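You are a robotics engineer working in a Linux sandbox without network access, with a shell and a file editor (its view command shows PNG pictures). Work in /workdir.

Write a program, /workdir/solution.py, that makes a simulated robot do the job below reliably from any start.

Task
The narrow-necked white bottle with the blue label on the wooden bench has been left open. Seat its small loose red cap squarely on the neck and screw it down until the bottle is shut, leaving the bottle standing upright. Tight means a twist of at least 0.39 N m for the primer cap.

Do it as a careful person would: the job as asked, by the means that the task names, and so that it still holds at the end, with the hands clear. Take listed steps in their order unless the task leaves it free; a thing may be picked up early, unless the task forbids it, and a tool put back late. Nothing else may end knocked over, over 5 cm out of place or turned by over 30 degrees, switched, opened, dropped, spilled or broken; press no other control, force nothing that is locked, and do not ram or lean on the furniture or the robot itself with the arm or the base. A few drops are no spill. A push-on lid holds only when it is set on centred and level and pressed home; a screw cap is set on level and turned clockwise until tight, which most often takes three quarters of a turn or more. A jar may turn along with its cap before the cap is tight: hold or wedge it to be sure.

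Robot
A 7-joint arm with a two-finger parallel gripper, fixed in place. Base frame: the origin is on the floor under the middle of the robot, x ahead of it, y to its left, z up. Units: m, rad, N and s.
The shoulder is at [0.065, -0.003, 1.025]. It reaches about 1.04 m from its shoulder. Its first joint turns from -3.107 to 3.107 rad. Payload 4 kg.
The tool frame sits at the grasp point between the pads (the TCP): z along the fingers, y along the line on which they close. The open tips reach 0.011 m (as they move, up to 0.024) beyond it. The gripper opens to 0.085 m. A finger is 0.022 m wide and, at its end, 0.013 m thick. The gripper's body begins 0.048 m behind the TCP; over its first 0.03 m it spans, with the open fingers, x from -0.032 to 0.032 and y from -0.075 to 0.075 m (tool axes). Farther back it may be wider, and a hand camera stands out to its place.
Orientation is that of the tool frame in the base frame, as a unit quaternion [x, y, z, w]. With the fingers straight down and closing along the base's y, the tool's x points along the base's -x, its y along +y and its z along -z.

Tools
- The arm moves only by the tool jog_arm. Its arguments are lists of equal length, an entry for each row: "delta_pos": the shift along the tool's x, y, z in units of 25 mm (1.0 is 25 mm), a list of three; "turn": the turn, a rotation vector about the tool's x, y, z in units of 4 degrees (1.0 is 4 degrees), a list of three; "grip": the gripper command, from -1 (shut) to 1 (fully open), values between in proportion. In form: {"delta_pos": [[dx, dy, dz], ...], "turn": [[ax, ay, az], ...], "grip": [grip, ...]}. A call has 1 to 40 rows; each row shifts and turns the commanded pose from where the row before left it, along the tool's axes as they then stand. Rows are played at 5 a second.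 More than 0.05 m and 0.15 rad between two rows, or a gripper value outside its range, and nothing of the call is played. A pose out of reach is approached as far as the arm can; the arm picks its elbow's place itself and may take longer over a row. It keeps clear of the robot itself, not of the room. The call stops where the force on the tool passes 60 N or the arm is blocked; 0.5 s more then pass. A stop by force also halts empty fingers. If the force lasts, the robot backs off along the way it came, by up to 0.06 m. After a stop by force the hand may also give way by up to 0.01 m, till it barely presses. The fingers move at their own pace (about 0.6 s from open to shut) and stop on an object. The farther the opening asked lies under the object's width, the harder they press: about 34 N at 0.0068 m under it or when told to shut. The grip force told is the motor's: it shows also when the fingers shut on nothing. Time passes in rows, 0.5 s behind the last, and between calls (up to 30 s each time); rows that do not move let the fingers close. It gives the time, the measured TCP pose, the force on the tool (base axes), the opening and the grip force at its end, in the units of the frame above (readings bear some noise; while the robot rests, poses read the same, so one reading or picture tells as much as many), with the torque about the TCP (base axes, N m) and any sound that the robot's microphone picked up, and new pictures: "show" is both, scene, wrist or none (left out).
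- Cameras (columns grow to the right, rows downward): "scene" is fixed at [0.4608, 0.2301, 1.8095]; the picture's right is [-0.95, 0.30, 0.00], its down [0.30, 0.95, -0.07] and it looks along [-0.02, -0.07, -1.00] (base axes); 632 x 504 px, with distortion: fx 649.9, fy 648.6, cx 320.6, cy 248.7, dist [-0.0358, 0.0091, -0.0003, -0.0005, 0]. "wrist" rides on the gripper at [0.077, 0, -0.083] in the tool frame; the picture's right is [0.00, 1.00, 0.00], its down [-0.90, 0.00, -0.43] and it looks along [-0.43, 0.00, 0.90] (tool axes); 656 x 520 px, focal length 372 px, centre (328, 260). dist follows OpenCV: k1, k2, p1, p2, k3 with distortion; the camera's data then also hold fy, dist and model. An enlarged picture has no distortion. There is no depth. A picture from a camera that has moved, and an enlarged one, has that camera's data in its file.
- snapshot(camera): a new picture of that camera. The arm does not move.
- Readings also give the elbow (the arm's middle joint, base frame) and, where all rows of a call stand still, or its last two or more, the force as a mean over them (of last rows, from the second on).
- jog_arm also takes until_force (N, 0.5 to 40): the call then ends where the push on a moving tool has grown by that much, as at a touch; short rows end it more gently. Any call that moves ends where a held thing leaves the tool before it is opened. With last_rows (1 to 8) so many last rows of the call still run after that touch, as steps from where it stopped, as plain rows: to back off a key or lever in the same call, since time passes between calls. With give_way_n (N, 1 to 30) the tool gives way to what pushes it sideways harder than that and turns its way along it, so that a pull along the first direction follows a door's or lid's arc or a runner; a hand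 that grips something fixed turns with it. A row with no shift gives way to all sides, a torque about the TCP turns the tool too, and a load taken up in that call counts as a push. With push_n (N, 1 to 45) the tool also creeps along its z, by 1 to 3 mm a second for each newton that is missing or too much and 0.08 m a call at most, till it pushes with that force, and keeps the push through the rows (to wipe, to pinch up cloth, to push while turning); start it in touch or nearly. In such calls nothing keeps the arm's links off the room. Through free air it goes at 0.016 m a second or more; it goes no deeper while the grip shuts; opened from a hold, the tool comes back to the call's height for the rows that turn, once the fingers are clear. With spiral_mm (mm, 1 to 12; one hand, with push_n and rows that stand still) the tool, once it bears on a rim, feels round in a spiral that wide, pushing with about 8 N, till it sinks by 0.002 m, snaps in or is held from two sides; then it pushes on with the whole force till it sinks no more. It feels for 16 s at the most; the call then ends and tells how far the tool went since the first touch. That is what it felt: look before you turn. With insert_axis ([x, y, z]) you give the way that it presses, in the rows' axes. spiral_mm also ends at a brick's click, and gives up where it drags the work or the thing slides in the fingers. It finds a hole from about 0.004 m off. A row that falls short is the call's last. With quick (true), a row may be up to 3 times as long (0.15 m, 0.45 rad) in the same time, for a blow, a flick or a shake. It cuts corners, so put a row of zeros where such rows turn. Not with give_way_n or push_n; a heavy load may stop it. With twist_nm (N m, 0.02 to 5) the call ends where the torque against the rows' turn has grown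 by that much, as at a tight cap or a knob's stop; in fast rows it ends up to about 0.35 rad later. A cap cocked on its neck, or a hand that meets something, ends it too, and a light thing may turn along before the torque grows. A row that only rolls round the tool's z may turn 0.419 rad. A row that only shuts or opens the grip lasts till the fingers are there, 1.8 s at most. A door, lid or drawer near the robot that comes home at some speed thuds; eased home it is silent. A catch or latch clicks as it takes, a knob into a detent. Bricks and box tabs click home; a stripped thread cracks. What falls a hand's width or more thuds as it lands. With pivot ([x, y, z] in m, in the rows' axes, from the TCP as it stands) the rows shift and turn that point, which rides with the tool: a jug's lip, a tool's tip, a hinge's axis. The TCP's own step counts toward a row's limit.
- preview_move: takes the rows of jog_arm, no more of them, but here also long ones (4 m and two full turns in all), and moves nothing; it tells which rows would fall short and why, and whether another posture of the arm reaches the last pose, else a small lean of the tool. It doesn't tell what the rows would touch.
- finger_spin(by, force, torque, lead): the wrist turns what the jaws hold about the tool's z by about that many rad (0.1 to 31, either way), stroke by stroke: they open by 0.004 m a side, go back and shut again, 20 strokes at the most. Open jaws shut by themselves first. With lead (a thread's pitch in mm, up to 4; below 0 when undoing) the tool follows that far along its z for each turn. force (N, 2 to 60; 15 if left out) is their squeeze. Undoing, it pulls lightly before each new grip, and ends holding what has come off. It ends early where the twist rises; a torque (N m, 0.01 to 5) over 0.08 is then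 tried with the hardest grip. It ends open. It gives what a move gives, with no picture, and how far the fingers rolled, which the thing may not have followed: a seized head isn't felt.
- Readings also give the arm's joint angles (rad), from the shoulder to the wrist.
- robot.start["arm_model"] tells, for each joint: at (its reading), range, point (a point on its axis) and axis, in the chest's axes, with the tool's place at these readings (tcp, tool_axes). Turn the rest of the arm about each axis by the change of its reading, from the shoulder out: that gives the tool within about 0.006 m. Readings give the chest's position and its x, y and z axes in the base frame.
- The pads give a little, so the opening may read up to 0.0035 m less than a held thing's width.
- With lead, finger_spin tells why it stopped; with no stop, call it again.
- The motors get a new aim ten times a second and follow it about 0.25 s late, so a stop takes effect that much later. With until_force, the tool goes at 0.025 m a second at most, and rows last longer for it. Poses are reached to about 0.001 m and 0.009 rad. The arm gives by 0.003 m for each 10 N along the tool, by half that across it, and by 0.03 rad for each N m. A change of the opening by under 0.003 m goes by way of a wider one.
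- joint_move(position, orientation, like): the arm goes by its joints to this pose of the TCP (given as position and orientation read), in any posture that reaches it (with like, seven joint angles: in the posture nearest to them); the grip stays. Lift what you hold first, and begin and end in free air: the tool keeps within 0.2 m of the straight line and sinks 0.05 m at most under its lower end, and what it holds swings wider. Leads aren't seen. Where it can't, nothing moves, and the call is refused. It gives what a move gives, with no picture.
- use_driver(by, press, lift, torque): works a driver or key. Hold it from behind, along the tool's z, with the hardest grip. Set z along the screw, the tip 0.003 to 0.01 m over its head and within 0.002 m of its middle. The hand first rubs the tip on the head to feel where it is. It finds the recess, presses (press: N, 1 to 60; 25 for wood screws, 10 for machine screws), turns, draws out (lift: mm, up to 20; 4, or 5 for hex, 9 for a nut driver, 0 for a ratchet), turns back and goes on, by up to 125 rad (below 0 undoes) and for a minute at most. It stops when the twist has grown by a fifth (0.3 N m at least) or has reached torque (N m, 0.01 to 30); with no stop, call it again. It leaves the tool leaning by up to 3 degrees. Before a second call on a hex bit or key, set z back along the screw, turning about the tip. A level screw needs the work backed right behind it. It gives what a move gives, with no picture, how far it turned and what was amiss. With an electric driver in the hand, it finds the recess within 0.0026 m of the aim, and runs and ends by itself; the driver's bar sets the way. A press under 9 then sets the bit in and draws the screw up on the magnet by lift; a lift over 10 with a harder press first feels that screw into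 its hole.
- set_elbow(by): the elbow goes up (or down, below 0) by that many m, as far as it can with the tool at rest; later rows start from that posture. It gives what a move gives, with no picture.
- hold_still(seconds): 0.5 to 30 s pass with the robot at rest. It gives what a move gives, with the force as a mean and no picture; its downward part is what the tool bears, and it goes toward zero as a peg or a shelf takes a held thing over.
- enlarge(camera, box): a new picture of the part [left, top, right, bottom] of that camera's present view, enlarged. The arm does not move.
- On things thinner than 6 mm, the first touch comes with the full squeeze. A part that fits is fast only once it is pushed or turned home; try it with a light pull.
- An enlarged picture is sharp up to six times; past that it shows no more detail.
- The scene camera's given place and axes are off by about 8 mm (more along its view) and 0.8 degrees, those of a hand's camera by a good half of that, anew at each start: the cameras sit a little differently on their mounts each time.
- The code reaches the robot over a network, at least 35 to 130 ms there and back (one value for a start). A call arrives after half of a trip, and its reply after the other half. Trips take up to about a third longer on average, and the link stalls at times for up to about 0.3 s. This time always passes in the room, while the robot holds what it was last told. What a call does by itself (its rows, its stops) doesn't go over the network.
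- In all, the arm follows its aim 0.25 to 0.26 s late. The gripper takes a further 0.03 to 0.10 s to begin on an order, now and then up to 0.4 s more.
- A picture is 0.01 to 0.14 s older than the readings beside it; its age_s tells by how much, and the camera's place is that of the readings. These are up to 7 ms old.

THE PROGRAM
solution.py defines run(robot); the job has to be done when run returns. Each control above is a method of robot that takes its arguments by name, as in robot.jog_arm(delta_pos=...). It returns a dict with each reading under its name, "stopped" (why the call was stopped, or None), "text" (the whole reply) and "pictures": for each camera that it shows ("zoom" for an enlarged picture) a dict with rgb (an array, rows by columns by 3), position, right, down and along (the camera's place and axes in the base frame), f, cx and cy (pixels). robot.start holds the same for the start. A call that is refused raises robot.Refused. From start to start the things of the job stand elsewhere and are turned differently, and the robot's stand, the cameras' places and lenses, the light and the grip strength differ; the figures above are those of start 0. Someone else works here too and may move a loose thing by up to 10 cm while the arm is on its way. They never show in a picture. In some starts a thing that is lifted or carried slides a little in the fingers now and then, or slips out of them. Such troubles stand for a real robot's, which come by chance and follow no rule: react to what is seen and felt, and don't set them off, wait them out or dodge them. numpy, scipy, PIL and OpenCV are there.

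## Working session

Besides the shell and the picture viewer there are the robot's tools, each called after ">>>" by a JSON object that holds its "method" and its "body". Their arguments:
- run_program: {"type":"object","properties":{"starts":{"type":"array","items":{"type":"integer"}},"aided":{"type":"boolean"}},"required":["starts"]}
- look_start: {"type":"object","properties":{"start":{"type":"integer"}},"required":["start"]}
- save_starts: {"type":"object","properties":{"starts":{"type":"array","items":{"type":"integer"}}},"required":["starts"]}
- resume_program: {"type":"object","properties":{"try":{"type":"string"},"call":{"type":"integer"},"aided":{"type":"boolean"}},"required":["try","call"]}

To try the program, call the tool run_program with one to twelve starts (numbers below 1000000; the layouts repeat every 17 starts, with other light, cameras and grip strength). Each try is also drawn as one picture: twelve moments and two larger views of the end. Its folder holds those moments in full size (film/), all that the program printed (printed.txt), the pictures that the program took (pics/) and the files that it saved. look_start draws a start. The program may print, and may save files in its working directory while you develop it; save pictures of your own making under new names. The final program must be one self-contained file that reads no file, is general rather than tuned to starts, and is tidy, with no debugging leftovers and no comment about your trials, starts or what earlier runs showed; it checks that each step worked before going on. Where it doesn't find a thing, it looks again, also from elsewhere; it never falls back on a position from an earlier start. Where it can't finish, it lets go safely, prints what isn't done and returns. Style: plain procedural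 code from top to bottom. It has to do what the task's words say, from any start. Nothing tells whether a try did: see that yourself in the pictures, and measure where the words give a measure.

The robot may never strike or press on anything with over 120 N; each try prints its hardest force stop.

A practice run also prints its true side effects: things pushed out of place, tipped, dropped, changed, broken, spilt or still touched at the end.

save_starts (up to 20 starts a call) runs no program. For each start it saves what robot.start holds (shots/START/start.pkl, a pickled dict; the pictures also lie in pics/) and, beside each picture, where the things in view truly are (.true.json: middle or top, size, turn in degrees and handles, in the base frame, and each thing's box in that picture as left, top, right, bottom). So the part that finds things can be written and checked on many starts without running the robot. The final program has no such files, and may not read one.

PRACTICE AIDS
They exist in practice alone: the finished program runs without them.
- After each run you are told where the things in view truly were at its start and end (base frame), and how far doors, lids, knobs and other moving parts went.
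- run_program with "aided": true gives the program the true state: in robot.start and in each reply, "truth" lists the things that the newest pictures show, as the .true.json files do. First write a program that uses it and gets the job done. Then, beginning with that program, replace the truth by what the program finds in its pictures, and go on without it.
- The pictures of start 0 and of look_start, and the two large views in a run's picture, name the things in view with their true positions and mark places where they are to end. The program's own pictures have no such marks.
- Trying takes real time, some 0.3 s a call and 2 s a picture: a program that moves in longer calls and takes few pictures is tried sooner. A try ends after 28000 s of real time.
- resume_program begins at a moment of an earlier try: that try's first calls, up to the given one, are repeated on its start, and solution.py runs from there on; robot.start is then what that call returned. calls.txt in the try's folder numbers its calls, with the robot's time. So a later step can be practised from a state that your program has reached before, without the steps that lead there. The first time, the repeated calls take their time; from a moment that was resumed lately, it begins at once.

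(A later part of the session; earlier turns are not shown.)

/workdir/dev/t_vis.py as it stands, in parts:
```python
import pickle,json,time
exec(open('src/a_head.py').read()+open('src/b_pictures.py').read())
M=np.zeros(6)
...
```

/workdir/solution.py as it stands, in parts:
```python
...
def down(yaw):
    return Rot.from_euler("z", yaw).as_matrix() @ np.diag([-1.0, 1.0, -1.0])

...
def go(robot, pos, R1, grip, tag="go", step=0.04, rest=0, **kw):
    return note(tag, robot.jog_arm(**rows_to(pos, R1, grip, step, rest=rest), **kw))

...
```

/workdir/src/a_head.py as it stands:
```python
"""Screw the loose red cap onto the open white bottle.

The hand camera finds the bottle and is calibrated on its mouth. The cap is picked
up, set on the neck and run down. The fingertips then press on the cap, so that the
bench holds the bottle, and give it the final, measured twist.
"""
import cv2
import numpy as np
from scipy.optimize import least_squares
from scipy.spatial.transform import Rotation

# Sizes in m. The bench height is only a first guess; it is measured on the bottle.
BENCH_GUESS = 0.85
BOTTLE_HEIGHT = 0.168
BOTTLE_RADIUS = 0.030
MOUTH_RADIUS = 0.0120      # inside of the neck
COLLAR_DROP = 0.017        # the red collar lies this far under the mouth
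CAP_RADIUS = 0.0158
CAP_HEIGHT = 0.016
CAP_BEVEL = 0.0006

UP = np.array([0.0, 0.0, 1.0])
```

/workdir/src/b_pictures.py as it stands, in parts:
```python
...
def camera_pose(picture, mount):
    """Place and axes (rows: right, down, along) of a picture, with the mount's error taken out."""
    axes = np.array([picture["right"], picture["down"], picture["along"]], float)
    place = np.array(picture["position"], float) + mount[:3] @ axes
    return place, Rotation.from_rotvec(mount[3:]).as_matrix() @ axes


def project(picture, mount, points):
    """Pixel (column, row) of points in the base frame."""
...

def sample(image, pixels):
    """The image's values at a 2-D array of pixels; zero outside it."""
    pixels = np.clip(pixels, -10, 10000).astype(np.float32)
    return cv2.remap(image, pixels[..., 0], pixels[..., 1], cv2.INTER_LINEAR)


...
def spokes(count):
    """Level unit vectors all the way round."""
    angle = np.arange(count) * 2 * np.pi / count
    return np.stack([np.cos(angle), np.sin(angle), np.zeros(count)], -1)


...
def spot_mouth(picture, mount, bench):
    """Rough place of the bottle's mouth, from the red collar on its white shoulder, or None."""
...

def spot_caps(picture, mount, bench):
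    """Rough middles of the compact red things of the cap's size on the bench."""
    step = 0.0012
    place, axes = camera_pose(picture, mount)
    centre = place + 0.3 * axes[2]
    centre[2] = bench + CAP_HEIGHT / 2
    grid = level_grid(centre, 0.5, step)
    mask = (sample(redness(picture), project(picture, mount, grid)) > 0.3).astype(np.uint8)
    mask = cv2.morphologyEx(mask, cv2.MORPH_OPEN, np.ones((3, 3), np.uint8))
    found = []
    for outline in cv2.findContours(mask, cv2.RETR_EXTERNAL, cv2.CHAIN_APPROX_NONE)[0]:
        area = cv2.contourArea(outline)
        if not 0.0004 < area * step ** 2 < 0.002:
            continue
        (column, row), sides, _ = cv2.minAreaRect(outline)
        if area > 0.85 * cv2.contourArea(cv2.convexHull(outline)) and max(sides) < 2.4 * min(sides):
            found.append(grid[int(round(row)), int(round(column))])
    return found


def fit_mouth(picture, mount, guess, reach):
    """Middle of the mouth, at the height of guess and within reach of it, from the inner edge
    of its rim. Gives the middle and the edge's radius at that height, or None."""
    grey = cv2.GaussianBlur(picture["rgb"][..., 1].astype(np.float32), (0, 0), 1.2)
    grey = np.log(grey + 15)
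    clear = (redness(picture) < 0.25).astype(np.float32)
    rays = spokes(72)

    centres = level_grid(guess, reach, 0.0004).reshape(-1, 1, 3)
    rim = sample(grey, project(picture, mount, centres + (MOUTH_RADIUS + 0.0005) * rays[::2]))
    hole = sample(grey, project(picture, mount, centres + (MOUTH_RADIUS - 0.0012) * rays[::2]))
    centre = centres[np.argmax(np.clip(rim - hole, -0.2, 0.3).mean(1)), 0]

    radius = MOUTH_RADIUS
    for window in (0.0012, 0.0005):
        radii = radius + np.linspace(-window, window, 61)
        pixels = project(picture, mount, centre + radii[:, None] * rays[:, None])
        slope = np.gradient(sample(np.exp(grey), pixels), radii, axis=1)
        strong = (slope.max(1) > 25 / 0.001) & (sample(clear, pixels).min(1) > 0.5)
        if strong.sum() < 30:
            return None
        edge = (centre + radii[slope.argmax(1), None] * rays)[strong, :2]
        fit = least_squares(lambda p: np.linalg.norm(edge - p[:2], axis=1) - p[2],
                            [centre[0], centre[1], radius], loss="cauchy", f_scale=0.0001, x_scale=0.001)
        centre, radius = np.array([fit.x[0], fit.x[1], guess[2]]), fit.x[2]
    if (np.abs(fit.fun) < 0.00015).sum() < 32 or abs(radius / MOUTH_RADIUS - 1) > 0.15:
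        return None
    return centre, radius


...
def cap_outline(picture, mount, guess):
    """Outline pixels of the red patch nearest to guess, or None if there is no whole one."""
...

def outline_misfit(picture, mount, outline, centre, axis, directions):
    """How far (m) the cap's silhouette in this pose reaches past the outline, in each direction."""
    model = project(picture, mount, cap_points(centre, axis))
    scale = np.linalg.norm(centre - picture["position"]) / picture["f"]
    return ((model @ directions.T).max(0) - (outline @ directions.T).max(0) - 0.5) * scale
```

View /workdir/dev/a.png

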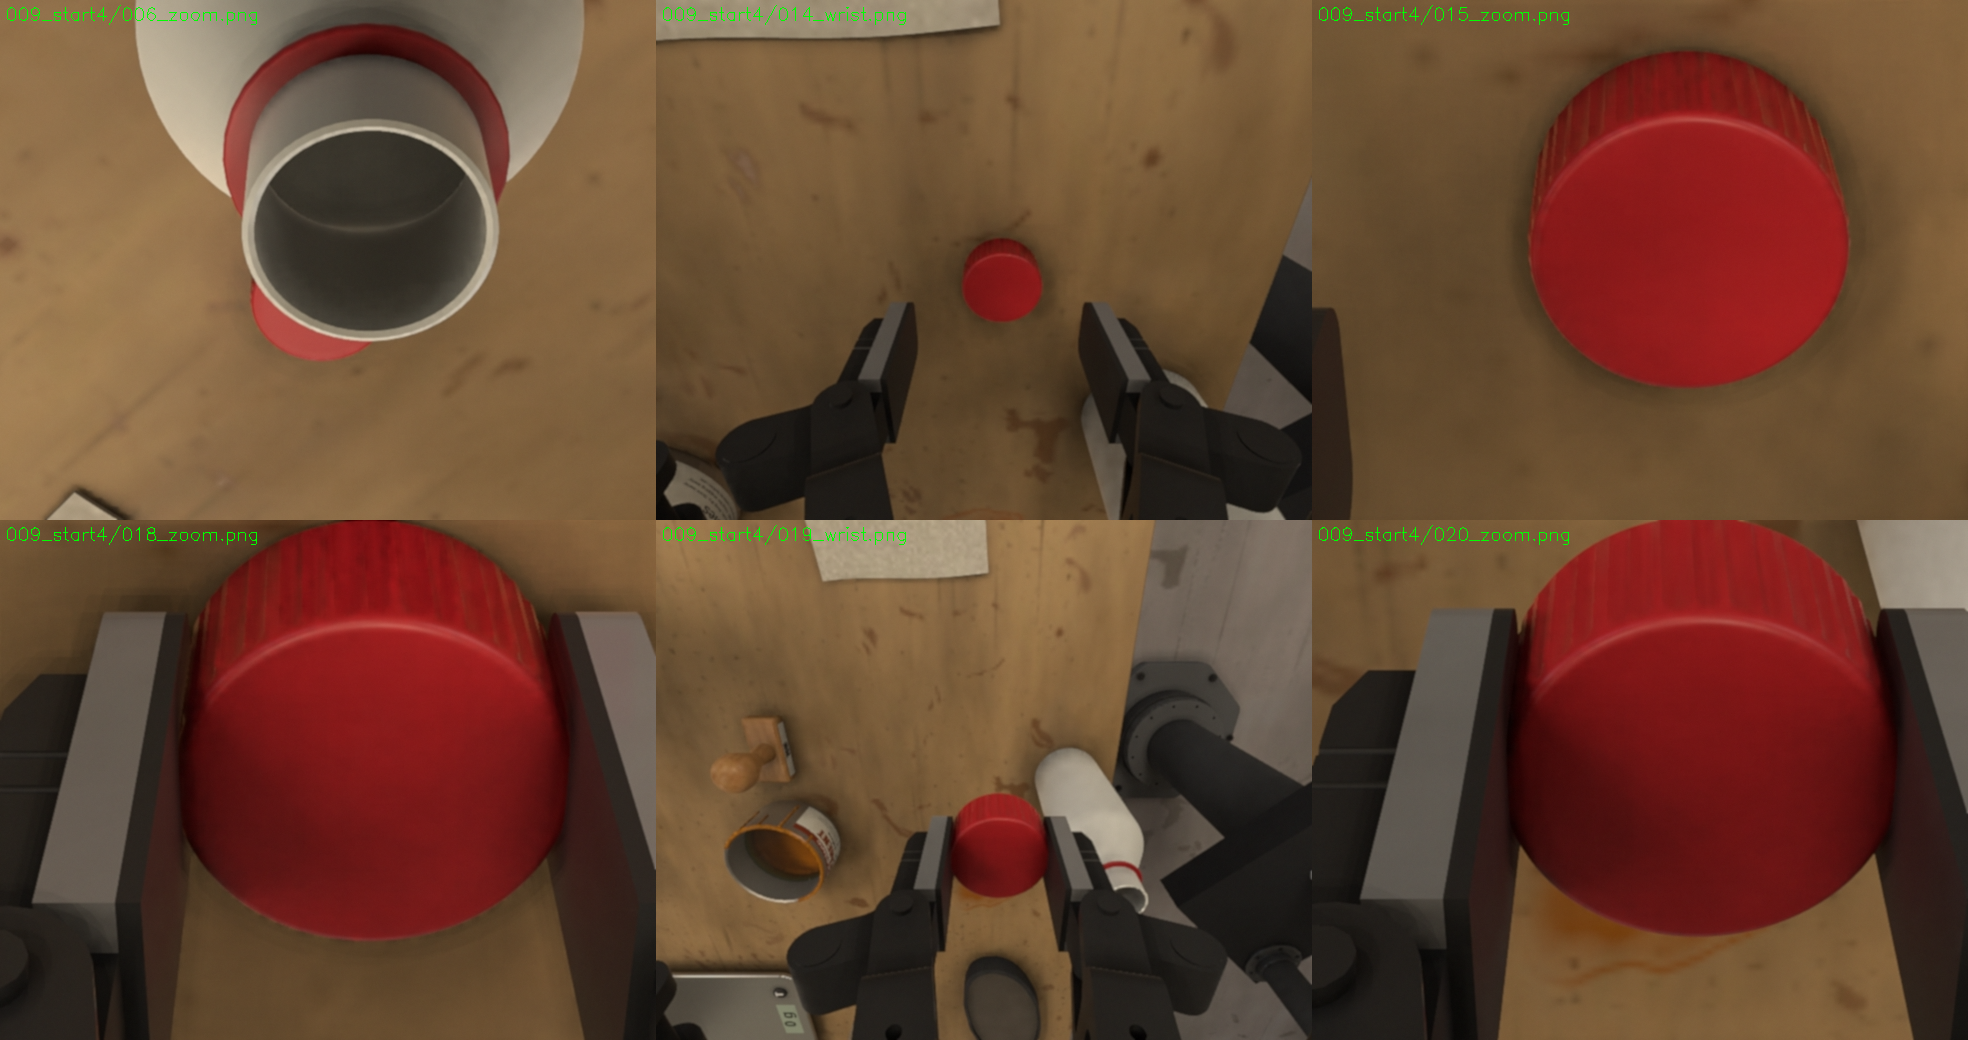

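```bash
cd /workdir && python3 - <<'EOF'
s=open('src/b_pictures.py').read()
s=s.replace('''def sample(image, pixels):''','''def onto_level(picture, mount, pixels, height):
    """Points at this height that are seen at these pixels."""
    place, axes = camera_pose(picture, mount)
    flat = (pixels - [picture["cx"] - 0.5, picture["cy"] - 0.5]) / [picture["f"], picture.get("fy", picture["f"])]
    rays = flat @ axes[:2] + axes[2]
    return place + rays * (height - place[2]) / rays[:, 2:]


def sample(image, pixels):''')
s=s.replace('''def spot_caps(picture, mount, bench):
    """Rough middles of the compact red things of the cap's size on the bench."""''','''def spot_caps(picture, mount, height):
    """Rough middles of the compact red things of the cap's size at this height."""''')
s=s.replace("centre[2] = bench + CAP_HEIGHT / 2","centre[2] = height")
s=s.replace("of its rim. Gives the middle and the edge's radius at that height, or None.","of its rim. Gives the middle and the edge's pixels, or None.")
s=s.replace('''        edge = (centre + radii[slope.argmax(1), None] * rays)[strong, :2]
        fit = least_squares(lambda p: np.linalg.norm(edge - p[:2], axis=1) - p[2],''','''        edge = (centre + radii[slope.argmax(1), None] * rays)[strong]
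        fit = least_squares(lambda p: np.linalg.norm(edge[:, :2] - p[:2], axis=1) - p[2],''')
s=s.replace('''    if (np.abs(fit.fun) < 0.00015).sum() < 32 or abs(radius / MOUTH_RADIUS - 1) > 0.15:
        return None
    return centre, radius
''','''    on_circle = np.abs(fit.fun) < 0.00015
    if on_circle.sum() < 32 or abs(radius / MOUTH_RADIUS - 1) > 0.15:
        return None
    return centre, project(picture, mount, edge[on_circle])


def fit_mount(views, mouth):
    """The mount's error and the mouth that fit the rim's pixels in all views, and the worst misfit (m)."""
    def misfits(p):
        return [np.linalg.norm(onto_level(picture, p[:6], rim, p[8]) - p[6:9], axis=1) - p[9]
                for picture, rim in views]

    def weighted(p):
        likely = (p - start) / spread
        return np.concatenate([m / 0.0001 / np.sqrt(len(m) / 4) for m in misfits(p)] + [likely])

    start = np.concatenate([np.zeros(6), mouth, [MOUTH_RADIUS]])
    spread = np.array([0.005] * 3 + [0.01] * 3 + [0.05] * 3 + [0.0005])
    p = least_squares(weighted, start, x_scale=spread).x
    return p[:6], p[6:9], max(np.sqrt(np.mean(m ** 2)) for m in misfits(p))
''')
s=s.replace('''def outline_misfit(picture, mount, outline, centre, axis, directions):''','''def outline_misfit(picture, mount, outline, centre, axis, directions=spokes(36)[:, :2]):''')
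s+='''

def fit_loose_cap(picture, mount, outline, bench):
    """Middle, axis and misfit (m) of a cap that stands or lies on the bench with this outline."""
    def pose(p):
        if len(p) == 2:
            return np.array([p[0], p[1], bench + CAP_HEIGHT / 2]), UP
        return np.array([p[0], p[1], bench + CAP_RADIUS]), np.array([np.cos(p[2]), np.sin(p[2]), 0])

    x, y, _ = onto_level(picture, mount, outline, bench + CAP_HEIGHT / 2).mean(0)
    starts = [[x, y]] + [[x, y, heading] for heading in np.arange(4) * np.pi / 4]
    fits = [least_squares(lambda p: 1000 * outline_misfit(picture, mount, outline, *pose(p)), start,
                          x_scale=[0.001, 0.001, 0.1][:len(start)], max_nfev=15) for start in starts]
    best = min(fits, key=lambda fit: fit.cost)
    return (*pose(best.x), np.sqrt(np.mean(best.fun ** 2)) / 1000)
'''
open('src/b_pictures.py','w').write(s)
EOF
cat > src/c_motion.py <<'EOF'


# ---------------------------------------------------------------- motion

def wrapped(angle):
    return (angle + np.pi) % (2 * np.pi) - np.pi


def facing_down(yaw):
    """Fingers straight down; the hand camera is on the side opposite to the direction yaw."""
    return Rotation.from_euler("z", yaw) * Rotation.from_euler("y", np.pi)


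def yaw_of(facing):
    axes = facing.as_matrix()
    return np.arctan2(-axes[1, 0] - axes[0, 1], axes[1, 1] - axes[0, 0])


def bearing(job, point):
    """Direction of point from the shoulder."""
    return np.arctan2(point[1] - job["shoulder"][1], point[0] - job["shoulder"][0])


def yaw_for(job, point, wrist):
    """The yaw at which the last joint would read about wrist with the hand at point."""
    swing = wrapped(bearing(job, point) - bearing(job, job["at"]))
    return yaw_of(job["facing"]) + swing + wrist - job["wrist"]


def note(job, reading):
    """Keep what the robot has just told."""
    job["reading"] = reading
    job["at"] = np.array(reading["position"], float)
    job["facing"] = Rotation.from_quat(reading["orientation"])
    job["wrist"] = reading["joint angles"][6]
    job["force"] = np.array(reading.get("mean force", reading["ft_force"]), float)
    job["torque"] = np.array(reading["wrist_torque"], float)


def play(job, shifts, turns, rest=0, **options):
    """Play rows given in m and rad about the tool's axes, then rest. False if they were stopped."""
    shifts = (np.concatenate([np.reshape(shifts, (-1, 3)), np.zeros((rest, 3))]) / 0.025).tolist()
    turns = (np.concatenate([np.reshape(turns, (-1, 3)), np.zeros((rest, 3))]) / np.radians(4)).tolist()
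    grip = 2 * job["opening"] / FULL_OPENING - 1
    while shifts:
        count = min(len(shifts), 40)
        note(job, job["robot"].jog_arm(delta_pos=shifts[:count], turn=turns[:count], grip=[grip] * count, **options))
        if job["reading"]["stopped"]:
            return False
        shifts, turns = shifts[count:], turns[count:]
    return True


def set_opening(job, opening):
    job["opening"] = opening
    play(job, [], [], rest=2)


def move(job, point, facing=None, step=0.04, rest=3, **options):
    """Go straight to a pose, turning the way that the last joint allows. False if stopped."""
    first = job["facing"]
    facing = first if facing is None else facing
    spin = wrapped(yaw_of(facing) - yaw_of(first))
    if abs(spin) > 0.1:
        middle = yaw_for(job, point, 0)
        spin = middle + wrapped(yaw_of(facing) - middle) - yaw_of(first)
    lean = ((Rotation.from_rotvec(spin * UP) * first).inv() * facing).as_rotvec()
    way = point - job["at"]
    count = int(max(np.linalg.norm(way) / step, (abs(spin) + np.linalg.norm(lean)) / 0.14)) + 1
    parts = np.linspace(0, 1, count + 1)[:, None]
    poses = Rotation.from_rotvec(parts * spin * UP) * first * Rotation.from_rotvec(parts * lean)
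    return play(job, poses[:-1].inv().apply(way / count), (poses[:-1].inv() * poses[1:]).as_rotvec(), rest, **options)


def settle(job, point, facing, within=0.0003):
    """Correct the last fraction of a millimetre by which the arm misses a pose."""
    for _ in range(6):
        miss = point - job["at"]
        askew = (facing * job["facing"].inv()).magnitude()
        if np.linalg.norm(miss[:2]) < within and abs(miss[2]) < 0.001 and askew < 0.008:
            break
        move(job, point, facing, rest=2)


def rise(job, height):
    """Go straight up to this height, if the hand is lower. False if stopped."""
    return job["at"][2] > height - 0.003 or move(job, np.append(job["at"][:2], height), rest=0)


def travel(job, point, facing):
    """Go to a place above the bottle's height, by way of free air. False if stopped."""
    return rise(job, min(point[2], job["bench"] + BOTTLE_HEIGHT + 0.07)) and move(job, point, facing)


def nudge(job, shift, turn, rest=3, **options):
    """One small step, given about the base's axes, from the pose last commanded."""
    back = job["facing"].inv()
    return play(job, back.apply(shift), back.apply(turn), rest, **options)


def twist(job, angle, step, **options):
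    """Roll the hand clockwise, seen from above. False if stopped."""
    count = int(np.ceil(abs(angle) / step))
    return play(job, np.zeros((count, 3)), [[0, 0, angle / count]] * count, **options)


def mean_torque(job, count=4):
    torques = []
    for _ in range(count):
        note(job, job["robot"].hold_still(seconds=0.5))
        torques.append(job["torque"])
    return np.mean(torques, axis=0)


def holding(job):
    """Whether the fingers are shut on something as wide as the cap."""
    return job["opening"] == 0 and job["reading"]["width"] > 0.7 * CAP_HEIGHT
EOF
cat > src/d_looking.py <<'EOF'


# ---------------------------------------------------------------- looking

def snapshot(job):
    return job["robot"].snapshot(camera="wrist")["pictures"]["wrist"]


def close_up(job, point, reach):
    """An enlarged hand picture of all within reach of point, or None if that is out of view."""
    first = job["robot"].start["pictures"]["wrist"]
    turn = job["facing"] * Rotation.from_quat(job["robot"].start["orientation"]).inv()
    camera = dict(first, position=job["at"] + turn.apply(first["position"] - job["robot"].start["position"]))
    camera.update({axis: turn.apply(first[axis]) for axis in ("right", "down", "along")})
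    size = np.array(first["rgb"].shape[1::-1])
    pixel = project(camera, job["mount"], point)
    if (pixel < 0).any() or (pixel > size).any():
        return None
    half = first["f"] * reach / ((point - camera["position"]) @ camera["along"])
    half = size / size[1] * np.clip(half, size[1] / 12, size[1] / 2)
    pixel = np.clip(pixel, half, size - half)
    box = np.concatenate([pixel - half, pixel + half]).round().astype(int).tolist()
    return job["robot"].enlarge(camera="wrist", box=box)["pictures"]["zoom"]


def lookouts(job, near):
    """Poses from which to search, as (point, angle of the last joint): over near, then all around."""
    height = job["bench"] + 0.40
    over = np.append(near[:2], height)
    poses = [(over, 2.3), (over, 0.0)]
    for radius, offsets in ((0.42, (0, 30, 60, -30, -60)), (0.62, (-45, -15, 15, 45))):
        for angle in bearing(job, near) + np.radians(offsets):
            place = job["shoulder"] + radius * np.array([np.cos(angle), np.sin(angle)])
            poses.append((np.append(place, height), 2.3))
    return poses


def look_from(job, point, wrist):
    job["opening"] = FULL_OPENING
    travel(job, point, facing_down(yaw_for(job, point, wrist)))
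    return snapshot(job)


def see_mouth(job, reach):
    """Look for the mouth where it was, then in the whole view. Gives (picture, rim pixels) or None."""
    guess = job["mouth"]
    for again in (False, True):
        if again:
            guess, reach = spot_mouth(snapshot(job), job["mount"], job["bench"]), max(reach, 0.008)
        picture = None if guess is None else close_up(job, guess, reach + 0.018)
        found = None if picture is None else fit_mouth(picture, job["mount"], guess, reach)
        if found is not None:
            job["mouth"] = found[0]
            return picture, found[1]
    return None


def calibrate(job):
    """Look at the mouth from all round, to learn its place and how the camera sits. False if that fails."""
    views = []
    sign = np.sign(job["wrist"]) or 1
    for wrist, height, aside, tilt in CALIBRATION_VIEWS:
        facing = facing_down(yaw_for(job, job["mouth"], sign * wrist))
        point = job["mouth"] + height * UP + facing.apply([*aside, 0])
        travel(job, point, facing * Rotation.from_rotvec([*tilt, 0]))
        expected = job["mouth"]
        view = see_mouth(job, 0.016)
        if view is None:
            if not views:
                return False
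            continue
        if views and np.linalg.norm(job["mouth"] - expected) > 0.025:
            views = []
        views.append(view)
        mount, mouth, misfit = fit_mount(views, job["mouth"])
        if misfit > 0.0004:
            return False
        job.update(mount=mount, mouth=mouth, bench=mouth[2] - BOTTLE_HEIGHT)
    return len(views) >= len(CALIBRATION_VIEWS) - 1


def search_mouth(job):
    """Find the mouth roughly: from here, else from the lookouts."""
    mouth = spot_mouth(snapshot(job), job["mount"], job["bench"])
    for point, wrist in lookouts(job, job["mouth"]):
        if mouth is not None:
            break
        mouth = spot_mouth(look_from(job, point, wrist), job["mount"], job["bench"])
    if mouth is None:
        raise RuntimeError("the open bottle is not to be seen")
    job["mouth"] = mouth


def find_bottle(job):
    for _ in range(4):
        search_mouth(job)
        if calibrate(job):
            return
        rise(job, job["bench"] + 0.35)
    raise RuntimeError("the bottle's mouth could not be measured")


def see_loose_cap(job, guess):
    """Middle and axis of the cap on the bench near guess, or None if it is not there."""
    picture = close_up(job, guess, 0.034)
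    outline = None if picture is None else cap_outline(picture, job["mount"], guess)
    if outline is None:
        return None
    centre, axis, misfit = fit_loose_cap(picture, job["mount"], outline, job["bench"])
    print("DEV loose cap", centre.round(4), axis.round(2), round(misfit * 1000, 2))
    return (centre, axis) if misfit < 0.0008 else None


def cap_in_view(job, picture, near):
    """Middle and axis of the cap if it is on the bench in this picture, else None."""
    spots = spot_caps(picture, job["mount"], job["bench"] + CAP_HEIGHT / 2)
    for spot in sorted(spots, key=lambda spot: np.linalg.norm(spot - near))[:3]:
        cap = see_loose_cap(job, spot)
        if cap is not None:
            return cap
    return None


def find_cap(job, near):
    for point, wrist in lookouts(job, near):
        cap = cap_in_view(job, look_from(job, point, wrist), near)
        if cap is not None:
            return cap
    raise RuntimeError("the cap is not to be seen on the bench")


def see_held_cap(job):
    """Middle and axis of the cap in the fingers, between which it can only slide and pitch, or None."""
    def pose(p):
        return job["at"] + job["facing"].apply(p[:3]), job["facing"].apply([-np.sin(p[3]), 0, -np.cos(p[3])])

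    def weighted(p):
        misfit = outline_misfit(picture, job["mount"], outline, *pose(p))
        return np.concatenate([misfit / 0.0004, (p - gripped) / spread])

    gripped = np.array([0, 0, GRIP_DEPTH, 0])
    spread = np.array([0.002, 0.002, 0.002, 0.1])
    picture = close_up(job, pose(gripped)[0], 0.028)
    outline = cap_outline(picture, job["mount"], pose(gripped)[0])
    if outline is None:
        return None
    fit = least_squares(weighted, gripped, x_scale=spread)
    print("DEV held", (fit.x[:3] * 1000).round(2), np.degrees(fit.x[3]).round(1), pose(fit.x)[0].round(4), (fit.fun[:36] * 0.4).round(2).tolist())
    return pose(fit.x)


def see_capped_neck(job, facing):
    """Middle of the cap on the neck, from the far edge of its top in two views, or None."""
    guess = job["mouth"] - 0.002 * UP
    views = []
    for aside in (-0.045, 0.0):
        travel(job, job["mouth"] + 0.06 * UP + facing.apply([aside, 0, 0]), facing)
        picture = close_up(job, guess, 0.032)
        outline = None if picture is None else cap_outline(picture, job["mount"], guess)
        if outline is None:
            return None
        views.append((picture, outline))
    far_side = spokes(36)[:19, :2]
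    fit = least_squares(lambda p: np.concatenate([outline_misfit(picture, job["mount"], outline, p, UP, far_side)
                                                  for picture, outline in views]) * 1000, guess, x_scale=0.001)
    print("DEV capped", fit.x.round(4), "over mouth", ((fit.x - job["mouth"]) * 1000).round(2), np.sqrt(np.mean(fit.fun ** 2)).round(2))
    return fit.x if np.sqrt(np.mean(fit.fun ** 2)) < 0.5 and abs(fit.x[2] - guess[2]) < 0.012 else None
EOF
cat > src/e_job.py <<'EOF'


# ---------------------------------------------------------------- fetching the cap

def clearance(job, point, facing):
    """Gap between the bottle and the hand in this pose."""
    heights = np.linspace(0, BOTTLE_HEIGHT, 29)
    radii = np.where(heights < BOTTLE_HEIGHT - 0.02, BOTTLE_RADIUS, CAP_RADIUS)
    spine = facing.inv().apply(job["mouth"] - (BOTTLE_HEIGHT - heights)[:, None] * UP - point)
    outside = np.maximum(np.maximum(HAND_BOXES[:, :1] - spine, spine - HAND_BOXES[:, 1:]), 0)
    return (np.linalg.norm(outside, axis=-1) - radii).min()


def grasp_facing(job, centre):
    """How to turn the hand at the cap: clear of the bottle, with the camera toward the robot."""
    def merit(yaw):
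        gap = clearance(job, centre + GRIP_DEPTH * UP, facing_down(yaw))
        return min(gap, 0.025) + 0.003 * np.cos(yaw - bearing(job, centre))

    return facing_down(max((yaw_for(job, centre, wrist) for wrist in np.linspace(-2.6, 2.6, 53)), key=merit))


def pick_cap(job, centre, axis):
    """Take the cap from the bench, looking again on the way. False if it has to be searched anew."""
    for _ in range(3):
        facing = grasp_facing(job, centre)
        travel(job, np.append(centre[:2], job["mouth"][2] + 0.08), facing)
        picture = snapshot(job)
        mouth = spot_mouth(picture, job["mount"], job["bench"])
        bottle_moved = mouth is not None and np.linalg.norm(mouth - job["mouth"]) > 0.01
        if bottle_moved:
            job["mouth"] = mouth
        cap = cap_in_view(job, picture, centre)
        if cap is None:
            return False
        cap_moved = np.linalg.norm(cap[0] - centre) > 0.01
        centre, axis = cap
        if not (bottle_moved or cap_moved):
            break
    else:
        return False

    job["opening"] = 0.055
    if not move(job, centre + (GRIP_DEPTH + 0.03) * UP, facing, until_force=4):
        return False
    cap = see_loose_cap(job, centre)
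    if cap is None or np.linalg.norm(cap[0] - centre) > 0.008:
        return False
    centre = cap[0]
    job["cap_place"] = centre
    return grip_cap(job, centre, facing)


def grip_cap(job, centre, facing):
    """Lower the open fingers beside the cap and shut them. False if they did not get it."""
    point = centre + GRIP_DEPTH * UP
    if not move(job, point + 0.002 * UP, facing, step=0.004, until_force=5):
        return False
    settle(job, point, facing)
    set_opening(job, 0)
    if abs(job["reading"]["width"] - 2 * CAP_RADIUS) < 0.004:
        return True
    set_opening(job, 0.055)
    return False


# ---------------------------------------------------------------- seating it

def lower_onto_neck(job, point, facing):
    """Feel the cap down over the neck; at point its edge is level with the mouth. False if it won't go."""
    move(job, point + 0.005 * UP, facing, step=0.02)
    for _ in range(5):
        settle(job, point + 0.003 * UP, facing)
        while holding(job) and job["force"][2] < 2 and point[2] - job["at"][2] < SEAT_DEPTH + 0.004:
            move(job, np.append(point[:2], job["at"][2] - 0.0013), facing)
        depth = point[2] - job["at"][2]
        print("DEV lowered", round(depth * 1000, 1), job["force"])
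        if not holding(job) or job["force"][2] < 2:
            return False
        if depth > SEAT_DEPTH - 0.004:
            return True
        # The cap bears on one side of the rim, and that is the way it has to go.
        torque = mean_torque(job)
        move(job, point + 0.003 * UP, facing)
        side = np.cross(UP, torque - mean_torque(job))
        point = point + 0.0008 * side / max(np.linalg.norm(side), 0.01)
    return False


def seat_cap(job):
    """Carry the held cap to the bottle and leave it on the neck. False if it was lost."""
    for _ in range(4):
        facing = facing_down(yaw_for(job, job["mouth"], np.clip(job["wrist"], -2.6, 2.6)))
        travel(job, job["mouth"] + 0.07 * UP + facing.apply([-0.02, 0, 0]), facing)
        if not holding(job):
            return False
        expected = job["mouth"]
        if see_mouth(job, 0.006) is None:
            rise(job, job["bench"] + 0.35)
            search_mouth(job)
            continue
        if np.linalg.norm(job["mouth"] - expected) > 0.01:
            continue
        held = see_held_cap(job)
        if held is None:
            continue
        edge = held[0] - CAP_HEIGHT / 2 * held[1]
        if lower_onto_neck(job, job["mouth"] + job["at"] - edge, facing):
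            set_opening(job, 0.055)
            return True
        if not holding(job):
            return False
    raise RuntimeError("the cap does not go onto the neck")


def put_cap_on(job):
    near = job["mouth"]
    for _ in range(8):
        near, axis = find_cap(job, near)
        if pick_cap(job, near, axis) and seat_cap(job):
            return
    raise RuntimeError("the cap could not be brought to the bottle")


# ---------------------------------------------------------------- screwing it down

def over_capped_neck(job, wrist):
    """Bring the open hand over the cap on the neck. Gives the cap's middle and the hand's facing."""
    for _ in range(3):
        facing = facing_down(yaw_for(job, job["mouth"], wrist))
        centre = see_capped_neck(job, facing)
        if centre is not None:
            job["mouth"] = np.append(centre[:2], job["mouth"][2])
            return centre, facing
        rise(job, job["bench"] + 0.35)
        spots = spot_caps(snapshot(job), job["mount"], job["mouth"][2])
        job["mouth"] = min(spots, key=lambda spot: np.linalg.norm(spot - job["mouth"]), default=job["mouth"])
    raise RuntimeError("the cap is not to be seen on the bottle")


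def ease(job, deeper=0.0, **options):
    """Give way to the sideways force and stand the hand upright, so that it presses straight down."""
    shift = np.append(0.00025 * job["force"][:2], -deeper)
    nudge(job, shift, 0.7 * np.cross(job["facing"].apply(UP), -UP), **options)


def run_down(job):
    """Turn the cap with the fingers until it is snug. A light push keeps the bottle from turning along."""
    for _ in range(4):
        centre, facing = over_capped_neck(job, 2.6)
        if not grip_cap(job, centre, facing):
            continue
        play(job, [], [], rest=6, push_n=RUNNING_PUSH)
        snug = False
        while not snug and job["wrist"] > -2.2:
            ease(job, push_n=RUNNING_PUSH)
            snug = not twist(job, 0.7, 0.12, push_n=RUNNING_PUSH, twist_nm=SNUG_TWIST)
        if not snug:
            play(job, [], [], rest=5, push_n=1)
        set_opening(job, 0.055)
        rise(job, job["mouth"][2] + 0.06)
        if snug:
            return
    raise RuntimeError("the cap turns without getting snug")


def tighten(job):
    """Press the fingertips on the cap's top, so that the bench holds the bottle, and twist it tight."""
    for _ in range(4):
        centre, facing = over_capped_neck(job, float(np.clip(job["wrist"], -1.5, 2.5)))
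        set_opening(job, 0.008)
        point = centre + (CAP_HEIGHT / 2 + TIP_REACH + 0.004) * UP
        move(job, point, facing, step=0.01)
        settle(job, point, facing)
        play(job, [], [], rest=8, push_n=15)
        for push in (30, 30, 45, 45, 45):
            ease(job, rest=5, push_n=push)
        for _ in range(8):
            missing = FINAL_PUSH - job["force"][2]
            if abs(missing) < 1 and np.linalg.norm(job["force"][:2]) < 1:
                break
            ease(job, deeper=0.00026 * missing)
        tight = not twist(job, 0.26, 0.04, twist_nm=FINAL_TWIST)
        if not tight:
            twist(job, -0.1, 0.04, twist_nm=0.05)
        rise(job, job["mouth"][2] + 0.06)
        set_opening(job, 0.055)
        if tight:
            return
    raise RuntimeError("the cap is on, but the twist that makes it tight was not reached")


def withdraw(job):
    """Put down what is held and take the hand clear."""
    if holding(job):
        travel(job, np.append(job["cap_place"][:2], job["mouth"][2] + 0.08), job["facing"])
        move(job, job["cap_place"] + (GRIP_DEPTH - 0.002) * UP, until_force=4)
        set_opening(job, 0.055)
    rise(job, job["bench"] + 0.35)


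def run(robot):
    job = {"robot": robot, "mount": np.zeros(6), "bench": BENCH_GUESS, "opening": FULL_OPENING}
    note(job, robot.start)
    job["shoulder"] = np.add(robot.start["chest position"], robot.start["arm_model"]["point"][1])[:2]
    job["mouth"] = job["at"]
    try:
        find_bottle(job)
        put_cap_on(job)
        run_down(job)
        tighten(job)
        over_capped_neck(job, job["wrist"])
        print("Done: the cap is on and tight.")
    except (RuntimeError, robot.Refused) as trouble:
        print(f"Not done: {trouble}.")
    withdraw(job)
EOF
python3 - <<'EOF'
s=open('/workdir/src/a_head.py').read()
s=s.replace('''CAP_BEVEL = 0.0006
''','''CAP_BEVEL = 0.0006
SEAT_DEPTH = 0.009         # the neck goes this far into the cap before the thread takes

FULL_OPENING = 0.085
TIP_REACH = 0.0235         # of the nearly shut fingers beyond the TCP
GRIP_DEPTH = 0.017         # the held cap's middle lies this far beyond the TCP
HAND_BOXES = np.array([    # lowest and highest corner, in the tool's axes
    [[-0.012, -0.045, -0.035], [0.012, 0.045, 0.024]],      # fingers
    [[-0.020, -0.077, -0.100], [0.020, 0.077, -0.035]],     # knuckles
    [[-0.040, -0.030, -0.300], [0.040, 0.030, -0.048]],     # body
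    [[-0.056, -0.018, -0.130], [0.100, 0.018, -0.080]],     # camera and connector
    [[0.000, -0.045, -0.170], [0.085, 0.045, -0.135]]])     # module on the wrist

# Angle of the last joint, height over the mouth, shift along and tilt about the tool's x and y.
CALIBRATION_VIEWS = (
    (2.4, 0.10, (0.0, 0.0), (0.0, 0.0)),
    (2.0, 0.05, (0.0, 0.0), (0.25, 0.0)),
    (0.9, 0.06, (-0.045, 0.0), (0.0, 0.0)),
    (-0.2, 0.05, (0.0, 0.0), (0.0, -0.35)),
    (-0.9, 0.07, (-0.02, 0.02), (-0.25, 0.0)),
    (-1.6, 0.045, (0.0, 0.0), (0.0, 0.0)))

# Forces in N and twists in N m. The cap is tight from 0.39 N m on.
RUNNING_PUSH = 18
SNUG_TWIST = 0.11
FINAL_PUSH = 55
FINAL_TWIST = 0.44
''')
open('/workdir/src/a_head.py','w').write(s)
EOF
cat > dev/wrap.py <<'EOF'


# ================= DEV LOGGING =================
import pickle as _pk, sys as _sys, traceback as _tb
_run = run
_LOG = []
def _truth(r):
    T = {t["name"]: t for t in (r.get("truth") or [])}
    out = [(n[7:], T[n]["centre"], T[n]["yaw"], T[n]["tilt"]) for n in ("primer bottle", "primer cap") if n in T]
    return f" TRUE {out}" if out else ""
class _Spy:
    def __init__(self, robot):
        self._r = robot; self.start = robot.start; self.Refused = robot.Refused; self.n = 0
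    def __getattr__(self, name):
        def call(**kw):
            r = getattr(self._r, name)(**kw); self.n += 1
            st = [f.name for f in _tb.extract_stack()[:-1] if f.name in globals() and f.name not in ("run", "play")]
            where = ">".join(st[-3:])
            opts = {k: v for k, v in kw.items() if k not in ("delta_pos", "turn", "grip", "camera", "box")}
            if "position" in r and name != "snapshot":
                F = Rotation.from_quat(r["orientation"])
                print(f"{self.n} {where} {opts or ''} t={r['time']} p={r['position']} yaw={np.degrees(yaw_of(F)):.1f} lean={np.degrees(F.apply(UP)[:2]).round(1)} F={r.get('mean force', r['ft_force'])} T={r['wrist_torque']} w={r['width']} g={r['grasp_force']} j7={r['joint angles'][6]}")
                std = ("time", "position", "orientation", "ft_force", "wrist_torque", "width", "grasp_force", "joint angles", "elbow", "chest", "joints allow", "mean force")
                extra = [l for l in r["text"].split("\n") if not l.startswith(std)]
                if extra: print("    !!", " | ".join(extra)[:400], "STOPPED=", r["stopped"])
            else:
                print(f"{self.n} {where} {name}{_truth(r)}")
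            return r
        return call
_cal = calibrate
def calibrate(job):
    ok = _cal(job)
    print("DEV calibrated", ok, job["mouth"].round(4), (job["mount"][:3] * 1000).round(1), np.degrees(job["mount"][3:]).round(2))
    return ok
_fm = fit_mount
def fit_mount(views, mouth):
    out = _fm(views, mouth)
    rad = [np.linalg.norm(onto_level(p, out[0], rim, out[1][2]) - out[1], axis=1).mean() for p, rim in views]
    print("DEV mount", len(views), [len(v[1]) for v in views], out[1].round(4), "misfit", round(out[2] * 1000, 3), "radii", (np.array(rad) * 1000).round(2))
    return out
_sm = see_mouth
def see_mouth(job, reach):
    out = _sm(job, reach)
    print("DEV mouth", None if out is None else job["mouth"].round(4))
    return out
def run(robot):
    print("start", _truth(robot.start))
    _run(_Spy(robot))
EOF
cat > build.sh <<'EOF'
#!/bin/bash
# build.sh dev|final
cd /workdir
if [ "$1" = final ]; then cat src/[a-e]_*.py | grep -v 'print("DEV' > solution.py; else cat src/[a-e]_*.py dev/wrap.py $2 > solution.py; fi
python3 -m py_compile solution.py && wc -l solution.py
EOF
chmod +x build.sh; ./build.sh dev
```

```text
796 solution.py
```

>>> {"method": "run_program", "body": {"starts": [4], "aided": true}}

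```text
start 4: the program ran to its end; ended at 530 s after 413 calls; force stops 0; side effects: none; picture: runs/010_start4/film.png
truly, at the start (base frame, m): primer bottle middle [0.513, 0.176, 0.934], turned -101.0 degrees; primer cap middle [0.622, 0.17, 0.858], turned -45.0 degrees; wiping rag middle [0.789, 0.107, 0.851]
truly, at the end (base frame, m): primer bottle middle [0.516, 0.174, 0.934], turned -105.0 degrees; primer cap middle [0.516, 0.174, 1.014], turned 56.0 degrees; rubber stamp middle [0.728, 0.347, 0.889], turned -45.0 degrees; cement pot middle [0.657, 0.417, 0.875], turned -45.0 degrees
0.01] w=0.0074 g=1.1 j7=-1.51
400 tighten>ease>nudge {'push_n': 45} t=512.7 p=[0.5166, 0.173, 1.0453] yaw=100.7 lean=[0.4 0.3] F=[-0.74, 0.36, 45.11] T=[0.01, 0.06, 0.0] w=0.0074 g=0.6 j7=-1.51
401 tighten>ease>nudge  t=514.1 p=[0.5169, 0.1732, 1.0451] yaw=100.7 lean=[ 0.  -0.2] F=[-0.33, 0.5, 47.99] T=[0.05, 0.07, -0.04] w=0.0074 g=0.2 j7=-1.51
402 tighten>ease>nudge  t=515.5 p=[0.5167, 0.1728, 1.0452] yaw=100.9 lean=[0.2 0. ] F=[-0.6, 1.56, 50.37] T=[0.09, 0.02, 0.0] w=0.0074 g=0.5 j7=-1.508
403 tighten>ease>nudge  t=516.9 p=[0.517, 0.1731, 1.0451] yaw=100.7 lean=[0.2 0. ] F=[-1.64, 0.87, 53.16] T=[0.03, 0.09, 0.0] w=0.0081 g=0.7 j7=-1.51
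404 tighten>ease>nudge  t=518.2 p=[0.5171, 0.1731, 1.0451] yaw=100.7 lean=[0.2 0. ] F=[-1.51, 0.68, 53.18] T=[0.03, 0.07, -0.04] w=0.0081 g=1.1 j7=-1.51
405 tighten>ease>nudge  t=519.6 p=[0.517, 0.1731, 1.0452] yaw=100.7 lean=[-0.   0.2] F=[-0.41, -0.05, 54.84] T=[0.0, 0.02, 0.01] w=0.0081 g=0.7 j7=-1.508
406 tighten>twist {'twist_nm': 0.44} t=522.4 p=[0.5174, 0.1739, 1.0457] yaw=90.4 lean=[ 0.2 -0.1] F=[-1.1, -0.6, 2.2] T=[0.01, 0.03, 0.01] w=0.0077 g=0.6 j7=-1.677
    !! stopped in row 6: the torque grew by the amount asked; the commanded pose is now the measured one STOPPED= stopped in row 6: the torque grew by the amount asked; the commanded pose is now the measured one
407 tighten>rise>move  t=523.2 p=[0.5182, 0.1726, 1.0773] yaw=90.2 lean=[ 0.2 -0.1] F=[-0.2, 0.3, -0.5] T=[0.0, -0.02, 0.01] w=0.0077 g=0.0 j7=-1.691
408 tighten>set_opening  t=524.6 p=[0.5184, 0.1724, 1.0773] yaw=90.2 lean=[ 0.2 -0.1] F=[-0.19, -0.08, -0.16] T=[0.01, 0.02, 0.0] w=0.055 g=0.1 j7=-1.691
409 see_capped_neck>travel>move  t=526.2 p=[0.5163, 0.2183, 1.0762] yaw=90.5 lean=[-0.2 -0.2] F=[0.03, 0.35, -0.07] T=[-0.03, -0.01, -0.03] w=0.055 g=0.1 j7=-1.773
410 over_capped_neck>see_capped_neck>close_up enlarge TRUE [('bottle', [0.516, 0.174, 0.934], -105.0, 0), ('cap', [0.516, 0.174, 1.014], 56.0, 0)]
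411 see_capped_neck>travel>move  t=527.9 p=[0.5151, 0.1749, 1.076] yaw=90.6 lean=[0.1 0.2] F=[0.1, -0.34, -0.29] T=[-0.01, 0.01, 0.0] w=0.055 g=0.1 j7=-1.689
412 over_capped_neck>see_capped_neck>close_up enlarge TRUE [('bottle', [0.516, 0.174, 0.934], -105.0, 0), ('cap', [0.516, 0.174, 1.014], 56.0, 0)]
DEV capped [0.5167 0.174  1.0119] over mouth [ 0.36  0.01 -5.26] 0.08
Done: the cap is on and tight.
413 withdraw>rise>move  t=529.6 p=[0.5151, 0.176, 1.2018] yaw=90.6 lean=[0.1 0.1] F=[-0.4, -0.1, -0.4] T=[0.02, -0.01, 0.0] w=0.055 g=0.1 j7=-1.74
```

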